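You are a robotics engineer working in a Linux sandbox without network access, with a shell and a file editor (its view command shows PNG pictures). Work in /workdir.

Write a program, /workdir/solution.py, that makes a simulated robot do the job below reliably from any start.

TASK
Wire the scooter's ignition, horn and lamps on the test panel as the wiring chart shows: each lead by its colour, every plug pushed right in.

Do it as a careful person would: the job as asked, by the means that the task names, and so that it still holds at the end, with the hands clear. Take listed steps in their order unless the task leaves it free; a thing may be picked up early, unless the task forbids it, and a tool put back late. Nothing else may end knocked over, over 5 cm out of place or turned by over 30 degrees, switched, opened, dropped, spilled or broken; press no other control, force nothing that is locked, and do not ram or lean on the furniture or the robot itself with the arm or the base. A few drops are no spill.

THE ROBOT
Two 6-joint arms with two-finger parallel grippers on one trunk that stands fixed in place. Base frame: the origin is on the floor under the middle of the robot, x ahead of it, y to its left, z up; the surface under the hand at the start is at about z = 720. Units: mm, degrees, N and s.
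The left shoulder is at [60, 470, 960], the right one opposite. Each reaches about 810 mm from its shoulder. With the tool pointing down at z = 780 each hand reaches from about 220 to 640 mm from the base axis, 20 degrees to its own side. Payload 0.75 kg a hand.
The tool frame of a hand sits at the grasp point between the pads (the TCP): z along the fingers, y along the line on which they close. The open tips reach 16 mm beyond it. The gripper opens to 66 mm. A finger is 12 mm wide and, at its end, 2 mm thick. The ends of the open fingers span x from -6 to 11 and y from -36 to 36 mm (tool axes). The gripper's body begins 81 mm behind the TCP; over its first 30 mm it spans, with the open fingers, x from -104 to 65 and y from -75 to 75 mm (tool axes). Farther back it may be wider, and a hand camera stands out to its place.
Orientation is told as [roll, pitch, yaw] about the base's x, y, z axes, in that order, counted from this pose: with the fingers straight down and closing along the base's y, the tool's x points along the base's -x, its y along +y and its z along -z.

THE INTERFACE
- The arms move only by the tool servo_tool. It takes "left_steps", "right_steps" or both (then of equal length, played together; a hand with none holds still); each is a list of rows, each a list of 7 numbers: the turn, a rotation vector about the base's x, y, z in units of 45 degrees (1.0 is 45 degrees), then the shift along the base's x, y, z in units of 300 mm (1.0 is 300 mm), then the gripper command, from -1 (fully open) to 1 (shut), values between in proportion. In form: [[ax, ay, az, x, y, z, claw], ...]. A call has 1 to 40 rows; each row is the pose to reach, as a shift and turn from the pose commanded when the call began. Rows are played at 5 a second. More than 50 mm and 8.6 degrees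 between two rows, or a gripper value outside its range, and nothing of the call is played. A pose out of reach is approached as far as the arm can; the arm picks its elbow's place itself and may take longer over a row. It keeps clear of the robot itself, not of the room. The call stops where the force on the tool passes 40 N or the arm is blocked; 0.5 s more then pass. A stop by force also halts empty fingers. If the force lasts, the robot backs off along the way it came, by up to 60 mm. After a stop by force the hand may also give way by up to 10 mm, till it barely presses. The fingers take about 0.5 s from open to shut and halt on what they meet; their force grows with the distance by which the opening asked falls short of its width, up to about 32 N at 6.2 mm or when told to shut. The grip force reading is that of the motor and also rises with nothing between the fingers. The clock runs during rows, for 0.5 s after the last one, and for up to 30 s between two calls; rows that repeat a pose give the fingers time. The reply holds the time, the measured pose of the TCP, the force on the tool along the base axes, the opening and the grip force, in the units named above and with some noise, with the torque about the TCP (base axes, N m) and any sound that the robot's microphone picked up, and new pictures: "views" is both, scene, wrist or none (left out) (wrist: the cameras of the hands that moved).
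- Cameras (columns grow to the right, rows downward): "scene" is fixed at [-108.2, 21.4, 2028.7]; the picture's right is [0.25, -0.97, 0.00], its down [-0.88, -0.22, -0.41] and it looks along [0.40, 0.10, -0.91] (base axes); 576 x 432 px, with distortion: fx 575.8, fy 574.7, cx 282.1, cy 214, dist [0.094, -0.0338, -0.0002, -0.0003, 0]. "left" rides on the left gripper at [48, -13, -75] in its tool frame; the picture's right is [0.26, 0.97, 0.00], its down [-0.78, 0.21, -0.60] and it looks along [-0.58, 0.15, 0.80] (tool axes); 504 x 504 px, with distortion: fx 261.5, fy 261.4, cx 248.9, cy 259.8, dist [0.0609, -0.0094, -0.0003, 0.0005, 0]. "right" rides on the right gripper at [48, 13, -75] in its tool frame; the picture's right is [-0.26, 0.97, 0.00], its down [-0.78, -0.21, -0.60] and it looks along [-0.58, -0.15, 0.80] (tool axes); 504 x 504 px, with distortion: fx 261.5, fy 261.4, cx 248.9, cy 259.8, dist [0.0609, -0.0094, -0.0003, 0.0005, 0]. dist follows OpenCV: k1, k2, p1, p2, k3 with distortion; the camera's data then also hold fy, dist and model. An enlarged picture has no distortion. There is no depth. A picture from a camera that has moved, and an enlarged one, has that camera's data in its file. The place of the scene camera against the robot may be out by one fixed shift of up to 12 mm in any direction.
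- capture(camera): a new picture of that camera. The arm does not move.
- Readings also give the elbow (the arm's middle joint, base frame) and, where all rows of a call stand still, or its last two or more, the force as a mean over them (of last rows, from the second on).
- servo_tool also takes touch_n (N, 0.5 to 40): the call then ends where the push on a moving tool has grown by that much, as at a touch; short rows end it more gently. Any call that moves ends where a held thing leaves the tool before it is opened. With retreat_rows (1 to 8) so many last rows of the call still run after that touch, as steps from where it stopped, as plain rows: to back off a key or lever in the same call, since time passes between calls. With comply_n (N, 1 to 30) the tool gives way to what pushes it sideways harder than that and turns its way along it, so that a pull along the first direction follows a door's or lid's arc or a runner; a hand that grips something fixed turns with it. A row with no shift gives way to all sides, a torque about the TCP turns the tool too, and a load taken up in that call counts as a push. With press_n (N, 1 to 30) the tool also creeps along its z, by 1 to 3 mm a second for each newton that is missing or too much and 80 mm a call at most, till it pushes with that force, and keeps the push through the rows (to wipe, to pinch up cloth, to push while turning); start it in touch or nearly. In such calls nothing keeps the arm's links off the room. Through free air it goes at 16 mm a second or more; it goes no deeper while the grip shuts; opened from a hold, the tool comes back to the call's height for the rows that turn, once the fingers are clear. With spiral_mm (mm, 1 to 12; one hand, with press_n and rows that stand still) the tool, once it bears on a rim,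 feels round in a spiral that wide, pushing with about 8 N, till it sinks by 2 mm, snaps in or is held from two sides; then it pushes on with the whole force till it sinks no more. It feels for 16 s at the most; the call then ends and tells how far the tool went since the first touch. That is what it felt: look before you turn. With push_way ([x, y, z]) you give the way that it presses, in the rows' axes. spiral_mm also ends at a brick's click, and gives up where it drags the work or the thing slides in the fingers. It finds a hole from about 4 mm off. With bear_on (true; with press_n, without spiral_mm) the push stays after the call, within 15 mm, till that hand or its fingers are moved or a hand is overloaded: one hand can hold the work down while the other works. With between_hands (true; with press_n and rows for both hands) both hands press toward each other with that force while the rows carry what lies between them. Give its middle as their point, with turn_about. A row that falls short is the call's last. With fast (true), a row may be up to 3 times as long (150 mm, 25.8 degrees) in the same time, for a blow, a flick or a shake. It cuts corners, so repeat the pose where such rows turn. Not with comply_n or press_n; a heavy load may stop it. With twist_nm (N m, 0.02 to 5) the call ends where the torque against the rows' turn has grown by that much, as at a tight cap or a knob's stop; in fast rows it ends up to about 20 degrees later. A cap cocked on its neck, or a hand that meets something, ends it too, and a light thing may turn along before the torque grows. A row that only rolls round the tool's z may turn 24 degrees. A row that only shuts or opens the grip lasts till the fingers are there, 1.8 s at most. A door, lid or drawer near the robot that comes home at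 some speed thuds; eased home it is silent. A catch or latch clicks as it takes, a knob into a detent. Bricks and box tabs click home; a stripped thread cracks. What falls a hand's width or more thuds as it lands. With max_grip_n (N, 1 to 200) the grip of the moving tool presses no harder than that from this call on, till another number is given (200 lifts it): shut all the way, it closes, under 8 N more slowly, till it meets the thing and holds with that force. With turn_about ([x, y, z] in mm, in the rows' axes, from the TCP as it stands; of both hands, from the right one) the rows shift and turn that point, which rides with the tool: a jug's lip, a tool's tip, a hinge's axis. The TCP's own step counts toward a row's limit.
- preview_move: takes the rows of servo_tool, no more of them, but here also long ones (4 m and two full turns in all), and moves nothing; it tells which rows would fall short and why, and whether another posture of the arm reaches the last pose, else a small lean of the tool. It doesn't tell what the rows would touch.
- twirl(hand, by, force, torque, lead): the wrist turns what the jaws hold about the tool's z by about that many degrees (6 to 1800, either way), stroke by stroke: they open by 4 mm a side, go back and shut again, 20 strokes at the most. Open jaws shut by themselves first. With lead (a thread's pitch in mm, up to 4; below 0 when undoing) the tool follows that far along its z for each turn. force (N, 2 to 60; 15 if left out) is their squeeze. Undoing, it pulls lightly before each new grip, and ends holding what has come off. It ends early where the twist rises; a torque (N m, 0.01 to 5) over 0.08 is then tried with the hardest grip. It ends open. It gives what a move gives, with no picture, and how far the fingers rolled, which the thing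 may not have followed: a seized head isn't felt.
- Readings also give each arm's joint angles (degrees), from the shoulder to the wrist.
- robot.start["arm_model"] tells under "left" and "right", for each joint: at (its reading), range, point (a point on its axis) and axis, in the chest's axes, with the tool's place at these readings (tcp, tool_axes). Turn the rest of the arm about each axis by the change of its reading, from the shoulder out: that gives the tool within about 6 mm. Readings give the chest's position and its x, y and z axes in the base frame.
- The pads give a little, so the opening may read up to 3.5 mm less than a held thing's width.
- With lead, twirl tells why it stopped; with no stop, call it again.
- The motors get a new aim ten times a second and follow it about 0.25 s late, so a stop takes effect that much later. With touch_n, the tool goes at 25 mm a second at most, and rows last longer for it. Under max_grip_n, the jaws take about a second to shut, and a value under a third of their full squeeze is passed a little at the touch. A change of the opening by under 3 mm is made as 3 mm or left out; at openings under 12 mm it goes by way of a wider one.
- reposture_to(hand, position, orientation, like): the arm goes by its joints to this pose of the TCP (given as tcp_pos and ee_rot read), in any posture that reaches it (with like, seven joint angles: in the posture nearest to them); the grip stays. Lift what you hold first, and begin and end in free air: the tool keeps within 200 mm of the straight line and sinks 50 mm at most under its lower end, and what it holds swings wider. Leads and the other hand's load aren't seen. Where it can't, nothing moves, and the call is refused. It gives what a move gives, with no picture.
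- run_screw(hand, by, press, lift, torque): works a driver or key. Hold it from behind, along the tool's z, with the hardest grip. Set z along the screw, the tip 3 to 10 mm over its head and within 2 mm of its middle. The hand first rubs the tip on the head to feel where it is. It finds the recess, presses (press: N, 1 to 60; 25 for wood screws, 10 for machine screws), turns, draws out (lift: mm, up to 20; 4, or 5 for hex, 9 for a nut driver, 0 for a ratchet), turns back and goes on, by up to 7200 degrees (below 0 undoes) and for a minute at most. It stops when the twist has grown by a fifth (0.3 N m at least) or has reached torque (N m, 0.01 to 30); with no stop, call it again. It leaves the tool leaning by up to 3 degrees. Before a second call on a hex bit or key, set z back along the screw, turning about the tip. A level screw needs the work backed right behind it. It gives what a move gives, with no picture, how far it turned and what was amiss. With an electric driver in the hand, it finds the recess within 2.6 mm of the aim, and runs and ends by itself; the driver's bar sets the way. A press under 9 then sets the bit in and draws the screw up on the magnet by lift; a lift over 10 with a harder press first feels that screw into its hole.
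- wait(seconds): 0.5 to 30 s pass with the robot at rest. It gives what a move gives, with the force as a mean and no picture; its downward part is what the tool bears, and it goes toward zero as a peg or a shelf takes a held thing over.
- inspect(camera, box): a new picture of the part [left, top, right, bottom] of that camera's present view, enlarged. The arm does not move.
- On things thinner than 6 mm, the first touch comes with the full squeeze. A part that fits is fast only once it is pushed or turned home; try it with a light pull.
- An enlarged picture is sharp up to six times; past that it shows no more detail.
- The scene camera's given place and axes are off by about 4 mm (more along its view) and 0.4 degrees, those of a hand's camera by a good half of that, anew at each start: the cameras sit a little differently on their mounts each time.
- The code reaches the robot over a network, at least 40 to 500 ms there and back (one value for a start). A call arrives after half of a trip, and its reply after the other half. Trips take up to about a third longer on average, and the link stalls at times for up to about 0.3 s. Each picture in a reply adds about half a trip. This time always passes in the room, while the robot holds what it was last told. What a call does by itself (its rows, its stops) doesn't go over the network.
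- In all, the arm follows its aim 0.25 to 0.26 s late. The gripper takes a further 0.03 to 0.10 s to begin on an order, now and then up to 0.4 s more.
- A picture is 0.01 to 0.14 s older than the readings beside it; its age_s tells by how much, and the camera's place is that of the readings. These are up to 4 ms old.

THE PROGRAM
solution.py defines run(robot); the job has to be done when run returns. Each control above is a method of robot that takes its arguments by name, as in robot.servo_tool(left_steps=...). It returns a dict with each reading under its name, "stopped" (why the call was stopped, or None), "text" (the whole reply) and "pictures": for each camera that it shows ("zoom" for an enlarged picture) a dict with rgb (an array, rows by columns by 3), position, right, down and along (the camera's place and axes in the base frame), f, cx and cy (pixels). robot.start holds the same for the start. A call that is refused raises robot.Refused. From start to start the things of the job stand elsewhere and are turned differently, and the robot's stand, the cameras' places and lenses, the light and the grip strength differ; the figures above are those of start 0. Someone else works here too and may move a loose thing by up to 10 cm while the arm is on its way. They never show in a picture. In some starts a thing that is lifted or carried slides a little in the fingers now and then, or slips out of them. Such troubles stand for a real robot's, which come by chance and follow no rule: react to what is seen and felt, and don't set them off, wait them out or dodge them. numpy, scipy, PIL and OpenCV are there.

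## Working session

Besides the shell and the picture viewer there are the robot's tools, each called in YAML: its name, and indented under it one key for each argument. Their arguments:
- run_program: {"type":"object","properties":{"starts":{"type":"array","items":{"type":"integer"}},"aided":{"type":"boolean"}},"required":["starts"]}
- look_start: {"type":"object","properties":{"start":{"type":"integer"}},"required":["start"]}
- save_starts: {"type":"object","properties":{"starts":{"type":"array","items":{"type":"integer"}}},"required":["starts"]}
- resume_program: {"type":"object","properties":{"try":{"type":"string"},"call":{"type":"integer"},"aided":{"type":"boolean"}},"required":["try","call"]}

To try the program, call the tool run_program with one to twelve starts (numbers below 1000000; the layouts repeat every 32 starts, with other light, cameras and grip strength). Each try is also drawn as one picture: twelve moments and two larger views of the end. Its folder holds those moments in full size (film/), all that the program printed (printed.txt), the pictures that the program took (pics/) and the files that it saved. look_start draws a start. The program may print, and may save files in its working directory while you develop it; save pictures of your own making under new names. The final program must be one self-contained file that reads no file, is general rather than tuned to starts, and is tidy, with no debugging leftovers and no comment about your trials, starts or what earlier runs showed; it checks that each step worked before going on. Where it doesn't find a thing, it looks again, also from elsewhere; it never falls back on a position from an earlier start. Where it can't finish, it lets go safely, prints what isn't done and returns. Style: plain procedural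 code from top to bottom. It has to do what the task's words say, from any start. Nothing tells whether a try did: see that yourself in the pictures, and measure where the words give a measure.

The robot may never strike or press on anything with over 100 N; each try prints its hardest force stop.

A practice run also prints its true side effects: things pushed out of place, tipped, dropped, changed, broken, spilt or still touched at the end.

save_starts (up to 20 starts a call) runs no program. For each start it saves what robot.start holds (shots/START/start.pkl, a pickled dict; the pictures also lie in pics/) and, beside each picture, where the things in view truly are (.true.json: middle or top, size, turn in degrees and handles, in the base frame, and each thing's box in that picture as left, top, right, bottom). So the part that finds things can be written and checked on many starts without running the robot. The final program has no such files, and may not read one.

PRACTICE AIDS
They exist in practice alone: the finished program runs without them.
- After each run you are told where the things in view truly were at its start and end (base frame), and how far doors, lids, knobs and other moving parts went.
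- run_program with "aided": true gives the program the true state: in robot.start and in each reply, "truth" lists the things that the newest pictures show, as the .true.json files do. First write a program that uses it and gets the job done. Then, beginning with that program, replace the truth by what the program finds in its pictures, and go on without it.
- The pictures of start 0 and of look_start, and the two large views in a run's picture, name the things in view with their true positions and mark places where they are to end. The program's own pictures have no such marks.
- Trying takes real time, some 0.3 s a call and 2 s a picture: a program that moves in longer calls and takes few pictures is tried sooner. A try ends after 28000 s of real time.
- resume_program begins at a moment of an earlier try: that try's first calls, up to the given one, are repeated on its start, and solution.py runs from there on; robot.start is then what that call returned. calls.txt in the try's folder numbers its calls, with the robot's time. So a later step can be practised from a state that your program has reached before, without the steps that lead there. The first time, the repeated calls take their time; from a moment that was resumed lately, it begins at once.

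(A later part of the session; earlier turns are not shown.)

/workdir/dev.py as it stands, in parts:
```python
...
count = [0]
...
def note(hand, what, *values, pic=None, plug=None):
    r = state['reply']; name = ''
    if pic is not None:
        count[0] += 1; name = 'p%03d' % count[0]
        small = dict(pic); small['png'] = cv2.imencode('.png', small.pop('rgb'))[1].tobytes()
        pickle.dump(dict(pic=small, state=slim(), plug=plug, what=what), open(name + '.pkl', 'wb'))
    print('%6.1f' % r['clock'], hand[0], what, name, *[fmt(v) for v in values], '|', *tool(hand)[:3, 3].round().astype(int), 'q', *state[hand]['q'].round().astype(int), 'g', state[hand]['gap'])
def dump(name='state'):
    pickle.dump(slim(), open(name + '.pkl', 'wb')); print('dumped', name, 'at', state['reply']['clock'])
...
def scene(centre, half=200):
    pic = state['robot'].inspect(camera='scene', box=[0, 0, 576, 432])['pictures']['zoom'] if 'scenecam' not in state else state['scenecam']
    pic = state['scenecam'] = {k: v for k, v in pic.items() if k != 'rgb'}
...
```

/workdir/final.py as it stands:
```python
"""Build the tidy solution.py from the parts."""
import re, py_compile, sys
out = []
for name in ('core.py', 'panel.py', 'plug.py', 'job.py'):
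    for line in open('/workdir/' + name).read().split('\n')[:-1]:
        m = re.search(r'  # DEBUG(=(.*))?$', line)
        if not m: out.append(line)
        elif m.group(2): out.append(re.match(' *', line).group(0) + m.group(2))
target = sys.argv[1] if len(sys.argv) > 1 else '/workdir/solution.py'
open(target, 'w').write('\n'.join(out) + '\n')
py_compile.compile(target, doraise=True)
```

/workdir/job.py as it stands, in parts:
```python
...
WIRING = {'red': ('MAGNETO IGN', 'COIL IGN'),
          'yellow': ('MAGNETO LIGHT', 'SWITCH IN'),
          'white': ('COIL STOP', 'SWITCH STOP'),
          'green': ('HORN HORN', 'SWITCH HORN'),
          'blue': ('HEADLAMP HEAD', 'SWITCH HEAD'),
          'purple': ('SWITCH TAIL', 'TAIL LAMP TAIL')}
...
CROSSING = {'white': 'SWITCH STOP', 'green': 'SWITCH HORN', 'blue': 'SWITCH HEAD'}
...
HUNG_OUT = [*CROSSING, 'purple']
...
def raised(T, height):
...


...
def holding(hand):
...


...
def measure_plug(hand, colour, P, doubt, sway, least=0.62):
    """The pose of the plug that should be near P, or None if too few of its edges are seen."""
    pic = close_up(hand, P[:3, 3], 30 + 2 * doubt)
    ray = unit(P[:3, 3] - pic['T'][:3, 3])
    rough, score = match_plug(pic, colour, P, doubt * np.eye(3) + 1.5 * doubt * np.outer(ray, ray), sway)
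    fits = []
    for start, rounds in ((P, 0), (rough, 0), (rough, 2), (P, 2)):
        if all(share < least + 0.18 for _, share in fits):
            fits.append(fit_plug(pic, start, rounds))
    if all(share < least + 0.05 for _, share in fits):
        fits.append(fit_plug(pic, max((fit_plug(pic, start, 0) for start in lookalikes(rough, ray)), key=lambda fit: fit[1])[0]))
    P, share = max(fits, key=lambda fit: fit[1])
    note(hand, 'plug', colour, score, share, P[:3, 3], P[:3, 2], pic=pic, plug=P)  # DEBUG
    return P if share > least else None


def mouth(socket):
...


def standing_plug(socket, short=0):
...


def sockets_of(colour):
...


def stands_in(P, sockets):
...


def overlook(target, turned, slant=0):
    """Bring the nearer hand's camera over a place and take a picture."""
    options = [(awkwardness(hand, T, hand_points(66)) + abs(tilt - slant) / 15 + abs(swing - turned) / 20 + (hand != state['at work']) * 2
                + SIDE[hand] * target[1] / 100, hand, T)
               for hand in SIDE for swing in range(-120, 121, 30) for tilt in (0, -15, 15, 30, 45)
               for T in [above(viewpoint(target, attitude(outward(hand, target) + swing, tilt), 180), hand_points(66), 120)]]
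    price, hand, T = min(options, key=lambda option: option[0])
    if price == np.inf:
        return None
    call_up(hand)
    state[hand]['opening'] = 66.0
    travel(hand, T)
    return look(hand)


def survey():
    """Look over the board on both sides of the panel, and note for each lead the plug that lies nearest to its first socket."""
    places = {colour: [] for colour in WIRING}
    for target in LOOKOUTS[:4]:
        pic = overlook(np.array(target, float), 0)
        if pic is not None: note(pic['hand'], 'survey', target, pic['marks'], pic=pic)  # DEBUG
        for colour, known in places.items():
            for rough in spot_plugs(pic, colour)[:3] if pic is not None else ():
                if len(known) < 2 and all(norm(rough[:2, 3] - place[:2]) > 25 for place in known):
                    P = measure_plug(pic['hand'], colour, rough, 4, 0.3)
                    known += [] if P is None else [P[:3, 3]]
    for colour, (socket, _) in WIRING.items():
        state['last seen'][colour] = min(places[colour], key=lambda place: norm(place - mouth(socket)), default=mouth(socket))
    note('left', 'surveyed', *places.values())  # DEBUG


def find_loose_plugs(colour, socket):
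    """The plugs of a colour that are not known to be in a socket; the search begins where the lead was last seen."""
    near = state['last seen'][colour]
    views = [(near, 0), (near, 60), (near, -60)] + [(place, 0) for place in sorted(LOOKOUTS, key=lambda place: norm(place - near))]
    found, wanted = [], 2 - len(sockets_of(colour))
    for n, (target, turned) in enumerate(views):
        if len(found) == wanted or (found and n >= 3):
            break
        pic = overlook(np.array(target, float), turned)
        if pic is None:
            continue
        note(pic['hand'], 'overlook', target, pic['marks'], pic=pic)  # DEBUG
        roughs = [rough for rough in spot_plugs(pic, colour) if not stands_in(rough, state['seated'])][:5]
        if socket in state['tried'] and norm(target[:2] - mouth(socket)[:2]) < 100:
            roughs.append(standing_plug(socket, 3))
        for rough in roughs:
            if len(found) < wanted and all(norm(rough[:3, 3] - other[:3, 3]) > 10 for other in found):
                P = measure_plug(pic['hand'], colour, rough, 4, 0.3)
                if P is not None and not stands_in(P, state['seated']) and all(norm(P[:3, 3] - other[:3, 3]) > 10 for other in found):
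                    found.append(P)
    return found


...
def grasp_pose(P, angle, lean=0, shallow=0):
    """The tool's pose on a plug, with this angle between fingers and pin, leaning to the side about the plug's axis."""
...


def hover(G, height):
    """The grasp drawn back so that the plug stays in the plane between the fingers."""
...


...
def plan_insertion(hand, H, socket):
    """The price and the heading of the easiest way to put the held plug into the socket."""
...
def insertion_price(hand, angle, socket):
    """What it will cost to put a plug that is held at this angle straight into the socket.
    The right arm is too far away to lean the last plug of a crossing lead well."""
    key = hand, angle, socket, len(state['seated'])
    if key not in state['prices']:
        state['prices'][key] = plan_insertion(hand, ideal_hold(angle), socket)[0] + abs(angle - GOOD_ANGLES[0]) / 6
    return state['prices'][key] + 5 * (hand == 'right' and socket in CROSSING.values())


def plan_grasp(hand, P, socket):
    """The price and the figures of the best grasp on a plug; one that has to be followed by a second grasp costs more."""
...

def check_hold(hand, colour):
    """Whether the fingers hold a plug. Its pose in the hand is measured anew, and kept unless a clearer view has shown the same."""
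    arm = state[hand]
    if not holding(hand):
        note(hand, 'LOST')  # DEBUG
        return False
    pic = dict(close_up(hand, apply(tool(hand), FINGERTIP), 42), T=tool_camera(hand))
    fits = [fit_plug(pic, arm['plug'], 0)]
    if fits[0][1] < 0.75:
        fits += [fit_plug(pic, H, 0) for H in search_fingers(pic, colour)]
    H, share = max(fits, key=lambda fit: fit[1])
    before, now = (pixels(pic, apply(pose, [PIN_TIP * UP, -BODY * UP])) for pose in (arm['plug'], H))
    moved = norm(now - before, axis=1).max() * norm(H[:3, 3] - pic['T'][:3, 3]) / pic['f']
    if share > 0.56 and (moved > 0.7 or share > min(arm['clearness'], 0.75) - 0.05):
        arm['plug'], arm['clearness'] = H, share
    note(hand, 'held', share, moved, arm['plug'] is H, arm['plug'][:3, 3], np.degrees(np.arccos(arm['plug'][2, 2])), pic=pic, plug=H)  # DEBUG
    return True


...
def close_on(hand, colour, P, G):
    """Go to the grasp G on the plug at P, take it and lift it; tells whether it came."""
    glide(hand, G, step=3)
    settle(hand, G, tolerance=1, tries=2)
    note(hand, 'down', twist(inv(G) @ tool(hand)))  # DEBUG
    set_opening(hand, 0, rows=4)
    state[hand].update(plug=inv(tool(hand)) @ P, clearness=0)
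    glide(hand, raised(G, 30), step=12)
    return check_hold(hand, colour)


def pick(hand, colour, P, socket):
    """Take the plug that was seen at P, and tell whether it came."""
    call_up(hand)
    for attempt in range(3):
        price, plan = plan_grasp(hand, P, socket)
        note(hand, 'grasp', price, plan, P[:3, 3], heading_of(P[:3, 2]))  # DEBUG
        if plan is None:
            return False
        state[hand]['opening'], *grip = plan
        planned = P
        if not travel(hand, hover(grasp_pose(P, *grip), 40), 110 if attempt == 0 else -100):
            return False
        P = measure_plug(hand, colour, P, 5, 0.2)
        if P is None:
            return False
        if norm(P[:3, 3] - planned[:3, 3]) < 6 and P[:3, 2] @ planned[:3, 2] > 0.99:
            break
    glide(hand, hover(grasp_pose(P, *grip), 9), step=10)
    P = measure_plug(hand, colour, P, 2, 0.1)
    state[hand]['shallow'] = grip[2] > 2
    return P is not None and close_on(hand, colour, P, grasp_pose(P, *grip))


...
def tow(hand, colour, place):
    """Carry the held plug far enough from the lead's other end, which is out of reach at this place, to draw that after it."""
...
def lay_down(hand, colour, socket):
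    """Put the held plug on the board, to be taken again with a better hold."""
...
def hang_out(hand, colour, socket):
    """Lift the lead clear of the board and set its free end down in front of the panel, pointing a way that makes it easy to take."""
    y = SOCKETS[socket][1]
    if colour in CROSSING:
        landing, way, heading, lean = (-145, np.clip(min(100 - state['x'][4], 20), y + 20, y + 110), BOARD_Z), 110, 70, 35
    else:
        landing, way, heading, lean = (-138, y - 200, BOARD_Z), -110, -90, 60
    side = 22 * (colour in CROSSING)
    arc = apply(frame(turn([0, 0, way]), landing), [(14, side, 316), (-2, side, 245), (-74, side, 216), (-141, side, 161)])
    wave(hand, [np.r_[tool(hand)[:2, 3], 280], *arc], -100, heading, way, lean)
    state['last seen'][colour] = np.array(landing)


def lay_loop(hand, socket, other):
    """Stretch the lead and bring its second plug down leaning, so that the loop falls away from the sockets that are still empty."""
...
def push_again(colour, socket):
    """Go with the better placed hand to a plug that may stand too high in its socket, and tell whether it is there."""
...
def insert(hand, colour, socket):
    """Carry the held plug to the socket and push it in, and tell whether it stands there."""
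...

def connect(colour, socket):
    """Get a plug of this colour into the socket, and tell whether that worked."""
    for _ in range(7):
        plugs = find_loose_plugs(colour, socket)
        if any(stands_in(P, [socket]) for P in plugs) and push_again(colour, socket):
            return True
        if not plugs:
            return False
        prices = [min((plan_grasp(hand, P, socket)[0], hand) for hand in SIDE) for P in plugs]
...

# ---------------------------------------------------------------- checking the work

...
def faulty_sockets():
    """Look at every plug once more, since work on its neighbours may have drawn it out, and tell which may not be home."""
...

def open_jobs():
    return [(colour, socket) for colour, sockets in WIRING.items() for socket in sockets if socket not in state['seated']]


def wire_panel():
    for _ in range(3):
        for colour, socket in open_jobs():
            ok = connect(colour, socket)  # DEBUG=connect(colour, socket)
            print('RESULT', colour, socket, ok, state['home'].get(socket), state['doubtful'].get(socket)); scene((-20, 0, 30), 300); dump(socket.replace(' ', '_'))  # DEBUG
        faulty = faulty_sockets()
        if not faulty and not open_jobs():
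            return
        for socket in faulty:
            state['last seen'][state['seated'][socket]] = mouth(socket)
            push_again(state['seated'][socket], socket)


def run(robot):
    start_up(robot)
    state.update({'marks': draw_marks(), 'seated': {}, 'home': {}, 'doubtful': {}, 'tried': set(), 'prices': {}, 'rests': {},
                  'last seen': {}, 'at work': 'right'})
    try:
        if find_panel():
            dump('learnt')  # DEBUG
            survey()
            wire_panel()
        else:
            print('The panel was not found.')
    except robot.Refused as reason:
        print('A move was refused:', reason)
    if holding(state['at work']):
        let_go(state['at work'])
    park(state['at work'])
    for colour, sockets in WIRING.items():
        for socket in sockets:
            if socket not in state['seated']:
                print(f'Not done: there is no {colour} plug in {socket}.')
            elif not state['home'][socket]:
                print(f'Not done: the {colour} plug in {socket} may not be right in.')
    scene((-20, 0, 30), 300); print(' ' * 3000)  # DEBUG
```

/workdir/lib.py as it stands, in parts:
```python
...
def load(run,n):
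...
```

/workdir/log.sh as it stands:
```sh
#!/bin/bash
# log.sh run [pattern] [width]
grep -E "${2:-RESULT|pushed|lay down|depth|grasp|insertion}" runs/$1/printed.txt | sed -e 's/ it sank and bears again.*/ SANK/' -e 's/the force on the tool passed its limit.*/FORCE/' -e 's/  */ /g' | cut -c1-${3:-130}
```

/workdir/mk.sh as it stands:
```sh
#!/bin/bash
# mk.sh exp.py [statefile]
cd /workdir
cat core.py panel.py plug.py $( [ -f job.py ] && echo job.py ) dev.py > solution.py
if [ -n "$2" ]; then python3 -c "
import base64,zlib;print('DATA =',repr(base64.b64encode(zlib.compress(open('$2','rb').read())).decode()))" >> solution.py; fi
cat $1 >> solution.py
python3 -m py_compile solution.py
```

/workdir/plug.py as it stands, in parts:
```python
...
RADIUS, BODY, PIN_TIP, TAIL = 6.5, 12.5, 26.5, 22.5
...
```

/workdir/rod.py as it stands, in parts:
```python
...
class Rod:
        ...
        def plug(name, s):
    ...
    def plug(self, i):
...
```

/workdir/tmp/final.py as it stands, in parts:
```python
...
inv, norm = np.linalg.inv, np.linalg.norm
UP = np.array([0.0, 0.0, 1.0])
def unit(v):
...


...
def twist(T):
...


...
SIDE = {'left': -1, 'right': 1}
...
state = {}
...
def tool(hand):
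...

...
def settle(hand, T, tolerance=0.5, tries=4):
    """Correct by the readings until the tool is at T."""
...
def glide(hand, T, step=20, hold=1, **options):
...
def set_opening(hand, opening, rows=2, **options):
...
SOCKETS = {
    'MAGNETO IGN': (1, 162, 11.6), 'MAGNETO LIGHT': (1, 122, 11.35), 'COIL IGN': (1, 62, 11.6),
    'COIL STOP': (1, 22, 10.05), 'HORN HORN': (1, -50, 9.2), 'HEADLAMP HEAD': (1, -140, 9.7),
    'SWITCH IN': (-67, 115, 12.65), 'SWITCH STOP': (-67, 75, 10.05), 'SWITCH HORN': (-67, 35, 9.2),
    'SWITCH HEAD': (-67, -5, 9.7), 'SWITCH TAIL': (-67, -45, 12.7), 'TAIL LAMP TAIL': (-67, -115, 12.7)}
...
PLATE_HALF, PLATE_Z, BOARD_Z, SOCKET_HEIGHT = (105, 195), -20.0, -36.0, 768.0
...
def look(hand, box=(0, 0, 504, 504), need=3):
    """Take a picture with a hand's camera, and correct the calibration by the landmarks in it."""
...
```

```bash
cd /workdir && ./log.sh 041_start144 "RESULT|INJ|LOST|STOP|options|grasp|rest|down|SHORT|tow" 170 | sed -n 1,110p
```

```text
 107.0 l options ((3.13, left), (6.97, left)) | 71 250 142 q -12 39 60 -6 84 1 g 66.0
 107.0 l grasp 3.13 (32, 50, 0, 0) [62.6 253.0 -29.3] -89.83 | 71 250 142 q -12 39 60 -6 84 1 g 66.0
 124.0 l down [0.5 0.1 0.2 0.2 -2.1 -1.6] | 65 263 -19 q 2 52 78 -51 62 -61 g 32.0
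RESULT red MAGNETO IGN True True False
 175.0 l options ((5.41, left)) | 73 262 142 q -11 28 80 -6 61 1 g 65.8
 175.0 l grasp 5.41 (24, 50, -12, 1.40) [100.7 229.6 -27.2] -17.07 | 73 262 142 q -11 28 80 -6 61 1 g 65.8
 197.3 l down [0.0 0.7 0.4 3.1 0.8 0.7] | 95 232 -18 q -9 43 100 -104 15 -82 g 23.8
RESULT red COIL IGN True True False
 271.1 l options ((1.23, left), (1.28, left)) | 28 251 153 q -13 29 75 -6 79 1 g 65.5
 271.1 l grasp 1.23 (32, 50, 0, 0) [20.4 252.8 -28.0] -89.63 | 28 251 153 q -13 29 75 -6 79 1 g 65.5
 287.6 l down [-0.09 0.11 0.12 0.32 -0.17 -0.51] | 21 263 -19 q 3 46 91 -55 58 -53 g 31.5
RESULT yellow MAGNETO LIGHT True True False
 331.3 l options ((1.28, left)) | -18 250 153 q -15 20 89 -6 73 1 g 65.8
 331.3 l grasp 1.28 (32, 50, 24, 0) [-18.7 215.9 -21.1] 162.29 | -18 250 153 q -15 20 89 -6 73 1 g 65.8
 344.0 l down [0.0 -0.0 0.3 -1.4 -0.4 -0.9] | -11 216 -13 q -12 51 72 -23 79 25 g 31.8
RESULT yellow SWITCH IN True True False
 387.6 l options ((0.98, left), (1.08, left)) | -61 248 154 q -17 13 100 -6 70 1 g 66.0
 387.6 l grasp 1.08 (32, 50, 0, 0) [-69.7 252.6 -27.5] -89.87 | -61 248 154 q -17 13 100 -6 70 1 g 66.0
 403.7 l down [0.27 -0.04 -0.19 -0.50 -0.38 -0.94] | -69 264 -20 q 3 36 115 -64 50 -39 g 32.0
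 409.0 l INJECTED | -68 262 10 q 3 31 115 -61 52 -44 g 12.5
 421.8 l options ((1.04, left), (1.01, left)) | -65 258 159 q -15 12 100 -7 72 3 g 66.0
 421.8 l grasp 1.01 (32, 50, 0, 0) [-68.9 250.7 -27.4] -90.86 | -65 258 159 q -15 12 100 -7 72 3 g 66.0
 438.6 l down [-0.05 0.15 -0.23 0.11 -0.28 -0.36] | -68 260 -20 q 3 37 114 -63 51 -39 g 32.0
 445.7 l INJECTED | -69 257 220 q -20 2 102 2 70 -98 g 12.5
 456.2 l options ((1.96, left), (1.51, left)) | -66 256 161 q -16 12 100 -7 72 2 g 66.0
 456.2 l grasp 1.51 (32, 50, 0, 0) [-37.8 299.4 -25.6] 162.63 | -66 256 161 q -16 12 100 -7 72 2 g 66.0
 467.9 l down [-0.12 0.10 -0.02 -0.32 -0.58 -0.68] | -29 296 -17 q -11 54 70 -3 91 5 g 32.0
 476.4 l INJECTED | -29 294 229 q -20 10 92 16 78 -81 g 12.5
 487.1 l options ((2.02, left), (1.03, left)) | -28 292 159 q -10 17 94 -7 73 2 g 66.0
 487.1 l grasp 1.03 (32, 50, 0, 0) [-20.1 310.2 -26.8] -91.49 | -28 292 159 q -10 17 94 -7 73 2 g 66.0
 503.2 l down [0.7 -0.2 0.1 -0.1 -3.0 -0.9] | -17 321 -19 q 10 42 100 -53 58 -45 g 32.0
 514.1 l INJECTED | -145 107 293 q -58 3 94 32 84 -135 g 12.8
 563.2 l options ((inf, left)) | -183 36 165 q -51 17 91 -7 74 61 g 66.0
RESULT white COIL STOP False None None
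dumped COIL_STOP at 563.2
 586.1 l options ((9.79, left), (12.63, left)) | -105 165 149 q -31 13 101 -5 69 2 g 66.0
 586.1 l grasp 9.79 (21, 56, -48, 2.90) [-112.8 173.3 -24.8] 97.57 | -105 165 149 q -31 13 101 -5 69 2 g 66.0
 605.1 l down [-0.4 0.0 0.7 -0.0 -0.5 -4.5] | -124 160 -18 q -57 45 106 53 69 -33 g 19.0
 608.8 l STOP [-1.1 1.6 0.3] stopped in row 4 (left hand): the held thing left the tool; the commanded pose is now the measured o | -112 169 -1 q -55 42 107 53 68 -32 g 0
 608.8 l LOST | -112 169 -1 q -55 42 107 53 68 -32 g 0.0
 614.4 l options ((4.63, left), (inf, left)) | -113 127 146 q -36 16 96 -5 70 1 g 66.0
 614.4 l grasp 4.63 (24, 56, 12, 1.40) [-132.2 130.3 -27.4] -94.03 | -113 127 146 q -36 16 96 -5 70 1 g 66.0
 630.0 l down [-0.09 0.16 0.36 0.39 -0.70 -0.31] | -132 139 -17 q -23 29 129 -98 29 -17 g 24.5
RESULT white SWITCH STOP True True False
dumped SWITCH_STOP at 686.5
 696.2 l options ((4.64, right), (8.45, right)) | -190 348 268 q -5 -20 115 -6 87 -7 g 66.0
 696.2 r grasp 4.64 (32, 50, 0, 0) [62.6 -252.3 -28.9] 90.27 | 27 -274 134 q 31 31 77 0 58 2 g 66.0
 713.1 r down [-0.29 0.07 -0.04 0.05 0.96 0.31] | 64 -263 -20 q 18 56 71 52 51 78 g 32.0
RESULT green HORN HORN True True False
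 873.6 l options ((4.08, left)) | -192 349 268 q -5 -20 115 -6 87 -7 g 66.0
 880.3 l grasp 4.08 (24, 56, -24, 1.40) [-121.0 1.8 -24.8] 125.39 | -192 349 268 q -5 -20 115 -6 87 -7 g 66.0
 894.0 l down [0.1 -0.4 0.2 -2.7 -0.3 1.1] | -121 -6 -14 q -56 55 64 14 78 -20 g 23.8
RESULT green SWITCH HORN True True False
 953.9 l options ((2.23, right), (2.56, right)) | -189 349 267 q -4 -20 115 -6 87 -7 g 65.8
 953.9 r grasp 2.56 (32, 56, 0, 0) [22.1 -251.4 -28.5] 90.43 | 28 -248 140 q 34 46 47 1 87 2 g 66.0
 969.1 r down [-0.19 -0.06 0.13 0.66 0.26 0.06] | 23 -261 -19 q 22 48 83 47 44 82 g 32.0
RESULT blue HEADLAMP HEAD True True False
1037.0 l options ((2.21, left)) | -191 350 268 q -4 -20 115 -7 87 -7 g 65.8
1043.5 l grasp 2.21 (32, 56, -7, 0) [-134.2 -17.5 -24.5] 138.64 | -191 350 268 q -4 -20 115 -7 87 -6 g 65.8
1055.7 l down [0.01 0.01 -0.25 -0.14 0.66 0.95] | -131 -21 -13 q -52 55 61 -2 79 -15 g 31.8
RESULT blue SWITCH HEAD True True False
1113.9 l options ((1.94, right), (2.15, right)) | -189 351 268 q -4 -20 115 -6 87 -6 g 65.8
1113.9 r grasp 2.15 (32, 56, 0, 0) [-67.6 -252.0 -28.1] 90.31 | -64 -248 142 q 40 28 79 1 73 2 g 65.8
1131.5 r down [-0.1 -0.1 0.3 -1.7 0.4 0.8] | -66 -262 -21 q 27 38 106 60 34 69 g 31.8
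RESULT purple SWITCH TAIL True True False
1190.6 l options ((0.18, right)) | -192 351 268 q -4 -20 115 -6 87 -6 g 65.8
1190.6 r grasp 0.18 (32, 50, 0, 0) [-76.1 -215.4 -17.5] -117.92 | -130 -237 148 q 46 19 92 1 68 3 g 65.8
1203.6 r down [0.1 -0.1 0.1 -0.4 -0.0 1.1] | -75 -214 -6 q 43 41 86 2 49 -17 g 31.8
RESULT purple TAIL LAMP TAIL True True False
1262.4 l checked SWITCH STOP None | -67 132 182 q -32 11 98 -6 59 3 g 65.8
1291.3 l checked SWITCH STOP None | -68 95 182 q -42 20 84 10 74 -72 g 65.8
1302.3 l checked SWITCH STOP -0.02 | -34 146 185 q -22 22 81 -21 77 76 g 65.8
RESULT white COIL STOP False None None
dumped COIL_STOP at 1572.5
1604.7 l checked SWITCH STOP None | -66 132 183 q -32 11 98 -6 59 2 g 65.8
1633.7 l checked SWITCH STOP None | -68 96 180 q -42 20 84 10 73 -72 g 65.8
1644.8 l checked SWITCH STOP 0.04 | -33 148 187 q -21 22 81 -21 77 76 g 65.8
RESULT white COIL STOP False None None
dumped COIL_STOP at 1899.3
1929.2 l checked SWITCH STOP None | -67 132 181 q -32 11 99 -6 58 3 g 65.8
1957.3 l checked SWITCH STOP None | -72 94 180 q -42 20 85 9 73 -72 g 65.8
1968.1 l checked SWITCH STOP 0.04 | -33 147 187 q -22 22 81 -21 77 76 g 65.8
Not done: there is no white plug in COIL STOP.
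```

```bash
cd /workdir && python3 - <<'EOF'
s=open('job.py').read()
def rep(a,b):
    global s
    assert s.count(a)==1,(s.count(a),a)
    s=s.replace(a,b)
rep('''    return P if share > least else None
''','''    return P if share > least and P[2, 2] < 0.8 else None
''')
rep('''    """The pose of the plug that should be near P, or None if too few of its edges are seen."""''',
    '''    """The pose of the plug that should be near P, or None if too few of its edges are seen or it seems to stand on its tail."""''')
rep('''def overlook(target, turned, slant=0):''','''def is_plugged_in(pic, P, colour):
    """Whether what was seen at P is a plug that is known to be in a socket, be it by its line of sight alone."""
    ray = unit(P[:3, 3] - pic['T'][:3, 3])
    return stands_in(P, state['seated']) or any(norm(np.cross(mouth(seat) + BODY * UP - P[:3, 3], ray)) < 10 for seat in sockets_of(colour))


def overlook(target, turned, slant=0):''')
rep('''def survey():''','''def check_panel():
    """Look whether the panel is still where it was, and find it anew if it has been shifted."""
    for y in (60, -60):
        pic, known = overlook(np.array([-120, y, BOARD_Z]), 0), state['P'].copy()
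        if pic is not None and pic['marks'] < 10:
            state['P'][:6, :6] += np.diag([0, 0, 3, 20, 20, 0]) ** 2
            pic = look(pic['hand'])
        if pic is not None: note(pic['hand'], 'panel', pic['marks'], state['x'][:6], pic=pic)  # DEBUG
        if pic is not None and pic['marks']:
            return
        state['P'] = known


def survey():''')
rep('''        if len(found) == wanted or (found and n >= 3):
''','''        if len(found) == wanted or (n >= 3 and any(easiest_grasp(P, socket)[0] < np.inf for P in found)):
''')
rep('''if not stands_in(rough, state['seated'])][:5]''','''if not is_plugged_in(pic, rough, colour)][:5]''')
rep('''if P is not None and not stands_in(P, state['seated']) and all(''','''if P is not None and not is_plugged_in(pic, P, colour) and all(''')
rep('''def check_hold(hand, colour):''','''def easiest_grasp(P, socket):
    """The price and the hand of the best grasp on a plug."""
    return min((plan_grasp(hand, P, socket)[0], hand) for hand in SIDE)


def check_hold(hand, colour):''')
rep('''    """Go to the grasp G on the plug at P, take it and lift it; tells whether it came."""
    glide(hand, G, step=3)
    settle(hand, G, tolerance=1, tries=2)
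    note(hand, 'down', twist(inv(G) @ tool(hand)))  # DEBUG
    set_opening(hand, 0, rows=4)
    state[hand].update(plug=inv(tool(hand)) @ P, clearness=0)
    glide(hand, raised(G, 30), step=12)
''','''    """Go to the grasp G on the plug at P, take it and lift it; tells whether it came.
    The fingers do not shut if they are held off, and open again if what they meet is no plug."""
    opening = state[hand]['opening']
    if glide(hand, G, step=3):
        settle(hand, G, tolerance=1, tries=2)
    note(hand, 'down', twist(inv(G) @ tool(hand)))  # DEBUG
    if norm(tool(hand)[:3, 3] - G[:3, 3]) < 7:
        set_opening(hand, 0, rows=4)
    if not holding(hand):
        set_opening(hand, opening, rows=3)
    state[hand].update(plug=inv(tool(hand)) @ P, clearness=0)
    glide(hand, raised(G, 30) if holding(hand) else hover(G, 40), step=12)
''')
rep('''    return P is not None and close_on(hand, colour, P, grasp_pose(P, *grip))''',
    '''    return P is not None and not stands_in(P, state['seated']) and close_on(hand, colour, P, grasp_pose(P, *grip))''')
rep('''    if colour in CROSSING:
        landing''','''    if far_row:
        landing''')
rep('''    y = SOCKETS[socket][1]
''','''    far_row, y = SOCKETS[socket][0] > 0, SOCKETS[socket][1]
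''')
rep("side = 22 * (colour in CROSSING)","side = 22 * far_row")
old=s[s.index("def connect(colour, socket):"):s.index("# ---------------------------------------------------------------- checking the work")]
new='''def deliver(hand, colour, socket):
    """Put the held plug into the socket, or else lay it down, and tell whether it is in."""
    if holding(hand) and plan_insertion(hand, state[hand]['plug'], socket)[0] < np.inf and insert(hand, colour, socket):
        return True
    if holding(hand):
        lay_down(hand, colour, socket)
    else:
        state['last seen'][colour] = np.r_[tool(hand)[:2, 3], PLATE_Z]
    return False


def connect(colour, socket):
    """Get a plug of this colour into the socket, and tell whether that worked."""
    for attempt in range(7):
        if attempt:
            check_panel()
        plugs = find_loose_plugs(colour, socket)
        if any(stands_in(P, [socket]) for P in plugs) and push_again(colour, socket):
            return True
        if not plugs:
            return False
        prices = [easiest_grasp(P, socket) for P in plugs]
        note('left', 'options', prices)  # DEBUG
        i = np.argmin([price + norm(P[:3, 3] - state['last seen'][colour]) / 3 for (price, _), P in zip(prices, plugs)])
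        (price, hand), other = prices[i], plugs[i - 1][:3, 3]
        state['last seen'][colour] = other
        if price == np.inf:
            return False
        if not pick(hand, colour, plugs[i], socket):
            continue
        if plan_insertion(hand, state[hand]['plug'], socket)[0] < np.inf:
            if colour in CROSSING and sockets_of(colour):
                lay_loop(hand, socket, *sockets_of(colour))
            elif colour in HUNG_OUT and not sockets_of(colour):
                hang_out(hand, colour, socket)
            elif prices[i - 1][0] == np.inf:
                tow(hand, colour, other)
        if deliver(hand, colour, socket):
            return True
    return False


def start_over(colour, seat):
    """Pull a lead's first plug out again, to lift its free end out of a place where that cannot be taken."""
    del state['seated'][seat]
    socket = WIRING[colour][0]
    price, hand = easiest_grasp(standing_plug(seat), socket)
    note(hand, 'START OVER', price)  # DEBUG
    if price < np.inf and pick(hand, colour, standing_plug(seat), socket):
        hang_out(hand, colour, socket)
        deliver(hand, colour, socket)
    elif not push_again(colour, seat):
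        state['last seen'][colour] = mouth(seat)


def wire_lead(colour):
    for attempt in range(3):
        if attempt:
            check_panel()
            for seat in sockets_of(colour):
                start_over(colour, seat)
        if all(socket in state['seated'] or connect(colour, socket) for socket in WIRING[colour]):
            return


'''
s=s.replace(old,new)
old=s[s.index("def open_jobs():"):s.index("def run(robot):")]
new='''def wire_panel():
    for _ in range(3):
        for colour in WIRING:
            wire_lead(colour)
        faulty = faulty_sockets()
        if not faulty and len(state['seated']) == len(SOCKETS):
            return
        for socket in faulty:
            state['last seen'][state['seated'][socket]] = mouth(socket)
            push_again(state['seated'][socket], socket)


'''
s=s.replace(old,new)
open('job.py','w').write(s)
d=open('dev.py').read()
d+='''_connect = connect
def connect(colour, socket):
    ok = _connect(colour, socket)
    print('RESULT', colour, socket, ok, state['home'].get(socket), state['doubtful'].get(socket)); scene((-20, 0, 30), 300); dump(socket.replace(' ', '_'))
    return ok
'''
open('dev.py','w').write(d)
EOF
cat > t51.py <<'EOF'
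exec(open('/workdir/lib.py').read())
import time
for n in ('p106','p107'):
  pass
class R:
    def inspect(self,**k): return {'pictures':{'zoom':raw}}
for run,n,moves in (('041_start128','p106',[(0,0,0)]),('041_start128','p090',[(0,0,0),(30,0,0),(-40,20,5),(0,40,0),(20,-50,-8),(0,-40,3)]),('041_start128','p088',[(30,0,0),(-40,20,5),(0,40,0),(20,-50,-8),(0,-40,3)])):
  for m in moves:
    raw=load(run,n); state['robot']=R(); x0=state['x'][:6].copy(); state['x'][2:5]+=[m[2],m[0],m[1]]
    a=look('left')['marks']; known=state['P'].copy()
    state['P'][:6, :6] += np.diag([0, 0, 3, 20, 20, 0]) ** 2
    t=time.time(); b=look('left')['marks']; print(n,m,a,b,(state['x'][:6]-x0).round(1),round(time.time()-t,1))
EOF
python3 t51.py
```

```text
p106 (0, 0, 0) 0 30 [  0.    0.    5.4 -22.1  -5.5  -0. ] 0.7
p090 (0, 0, 0) 44 44 [-0. -0. -0.  0.  0.  0.] 0.5
p090 (30, 0, 0) 0 44 [-0. -0. -0.  0.  0.  0.] 0.5
p090 (-40, 20, 5) 0 44 [-0. -0. -0. -0.  0.  0.] 0.6
p090 (0, 40, 0) 4 44 [-0.  -0.   0.2 -0.2  1.  -0. ] 0.6
p090 (20, -50, -8) 0 44 [-0. -0. -0.  0. -0. -0.] 0.7
p090 (0, -40, 3) 0 44 [-0. -0. -0.  0. -0. -0.] 0.6
p088 (30, 0, 0) 0 35 [ 0.  0. -0.  0. -0.  0.] 0.6
p088 (-40, 20, 5) 0 35 [ 0.  0.  0.  0. -0.  0.] 0.6
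p088 (0, 40, 0) 4 35 [-0.  -0.   0.2 -0.3  1.  -0. ] 0.6
p088 (20, -50, -8) 0 35 [ 0.  0. -0.  0. -0.  0.] 0.5
p088 (0, -40, 3) 0 35 [ 0.  0. -0.  0. -0.  0.] 0.6
```

```bash
cd /workdir && sed -i "s/key = hand, angle, socket, len(state\['seated'\])/key = hand, angle, socket, *state['seated']/" job.py && ./mk.sh empty.py && python3 final.py tmp/final.py && cat t23.py && python3 t23.py
```

```text
exec(open('/workdir/lib.py').read())
pic=load('027_start5','p006'); print({k:v for k,v in state['right'].items()})
import ast,builtins
src=open('solution.py').read(); tree=ast.parse(src)
g={n.id for n in ast.walk(tree) if isinstance(n,ast.Name) and isinstance(n.ctx,ast.Store)}|{n.name for n in ast.walk(tree) if isinstance(n,ast.FunctionDef)}|{n.arg for n in ast.walk(tree) if isinstance(n,ast.arg)}|set(dir(builtins))
print({n.id for n in ast.walk(tree) if isinstance(n,ast.Name)}-g)
{'shoulder': array([  60., -470.,  960.]), 'opening': 66.0, 'plug': None, 'slack': array([ 0.1 , -0.79,  0.22, -0.1 , -0.1 , -0.05]), 'seen_at': array([59.46, 32.47, 86.91,  8.14, 28.69, -4.8 ]), 'mount': array([[ -0.26,  -0.78,  -0.58,  47.7 ],
       [  0.97,  -0.21,  -0.15,  12.65],
       [  0.  ,  -0.6 ,   0.8 , -75.25],
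       [  0.  ,   0.  ,   0.  ,   1.  ]]), 'q': array([59.46, 32.47, 86.91,  8.14, 28.69, -4.8 ]), 'gap': 66.1, 'force': array([ 3.2,  6.9, -1.3])}
{'zlib', 'pickle', 'base64', 'Rotation', 'gaussian_filter1d', 'reason', 'cv2', 'np'}
```

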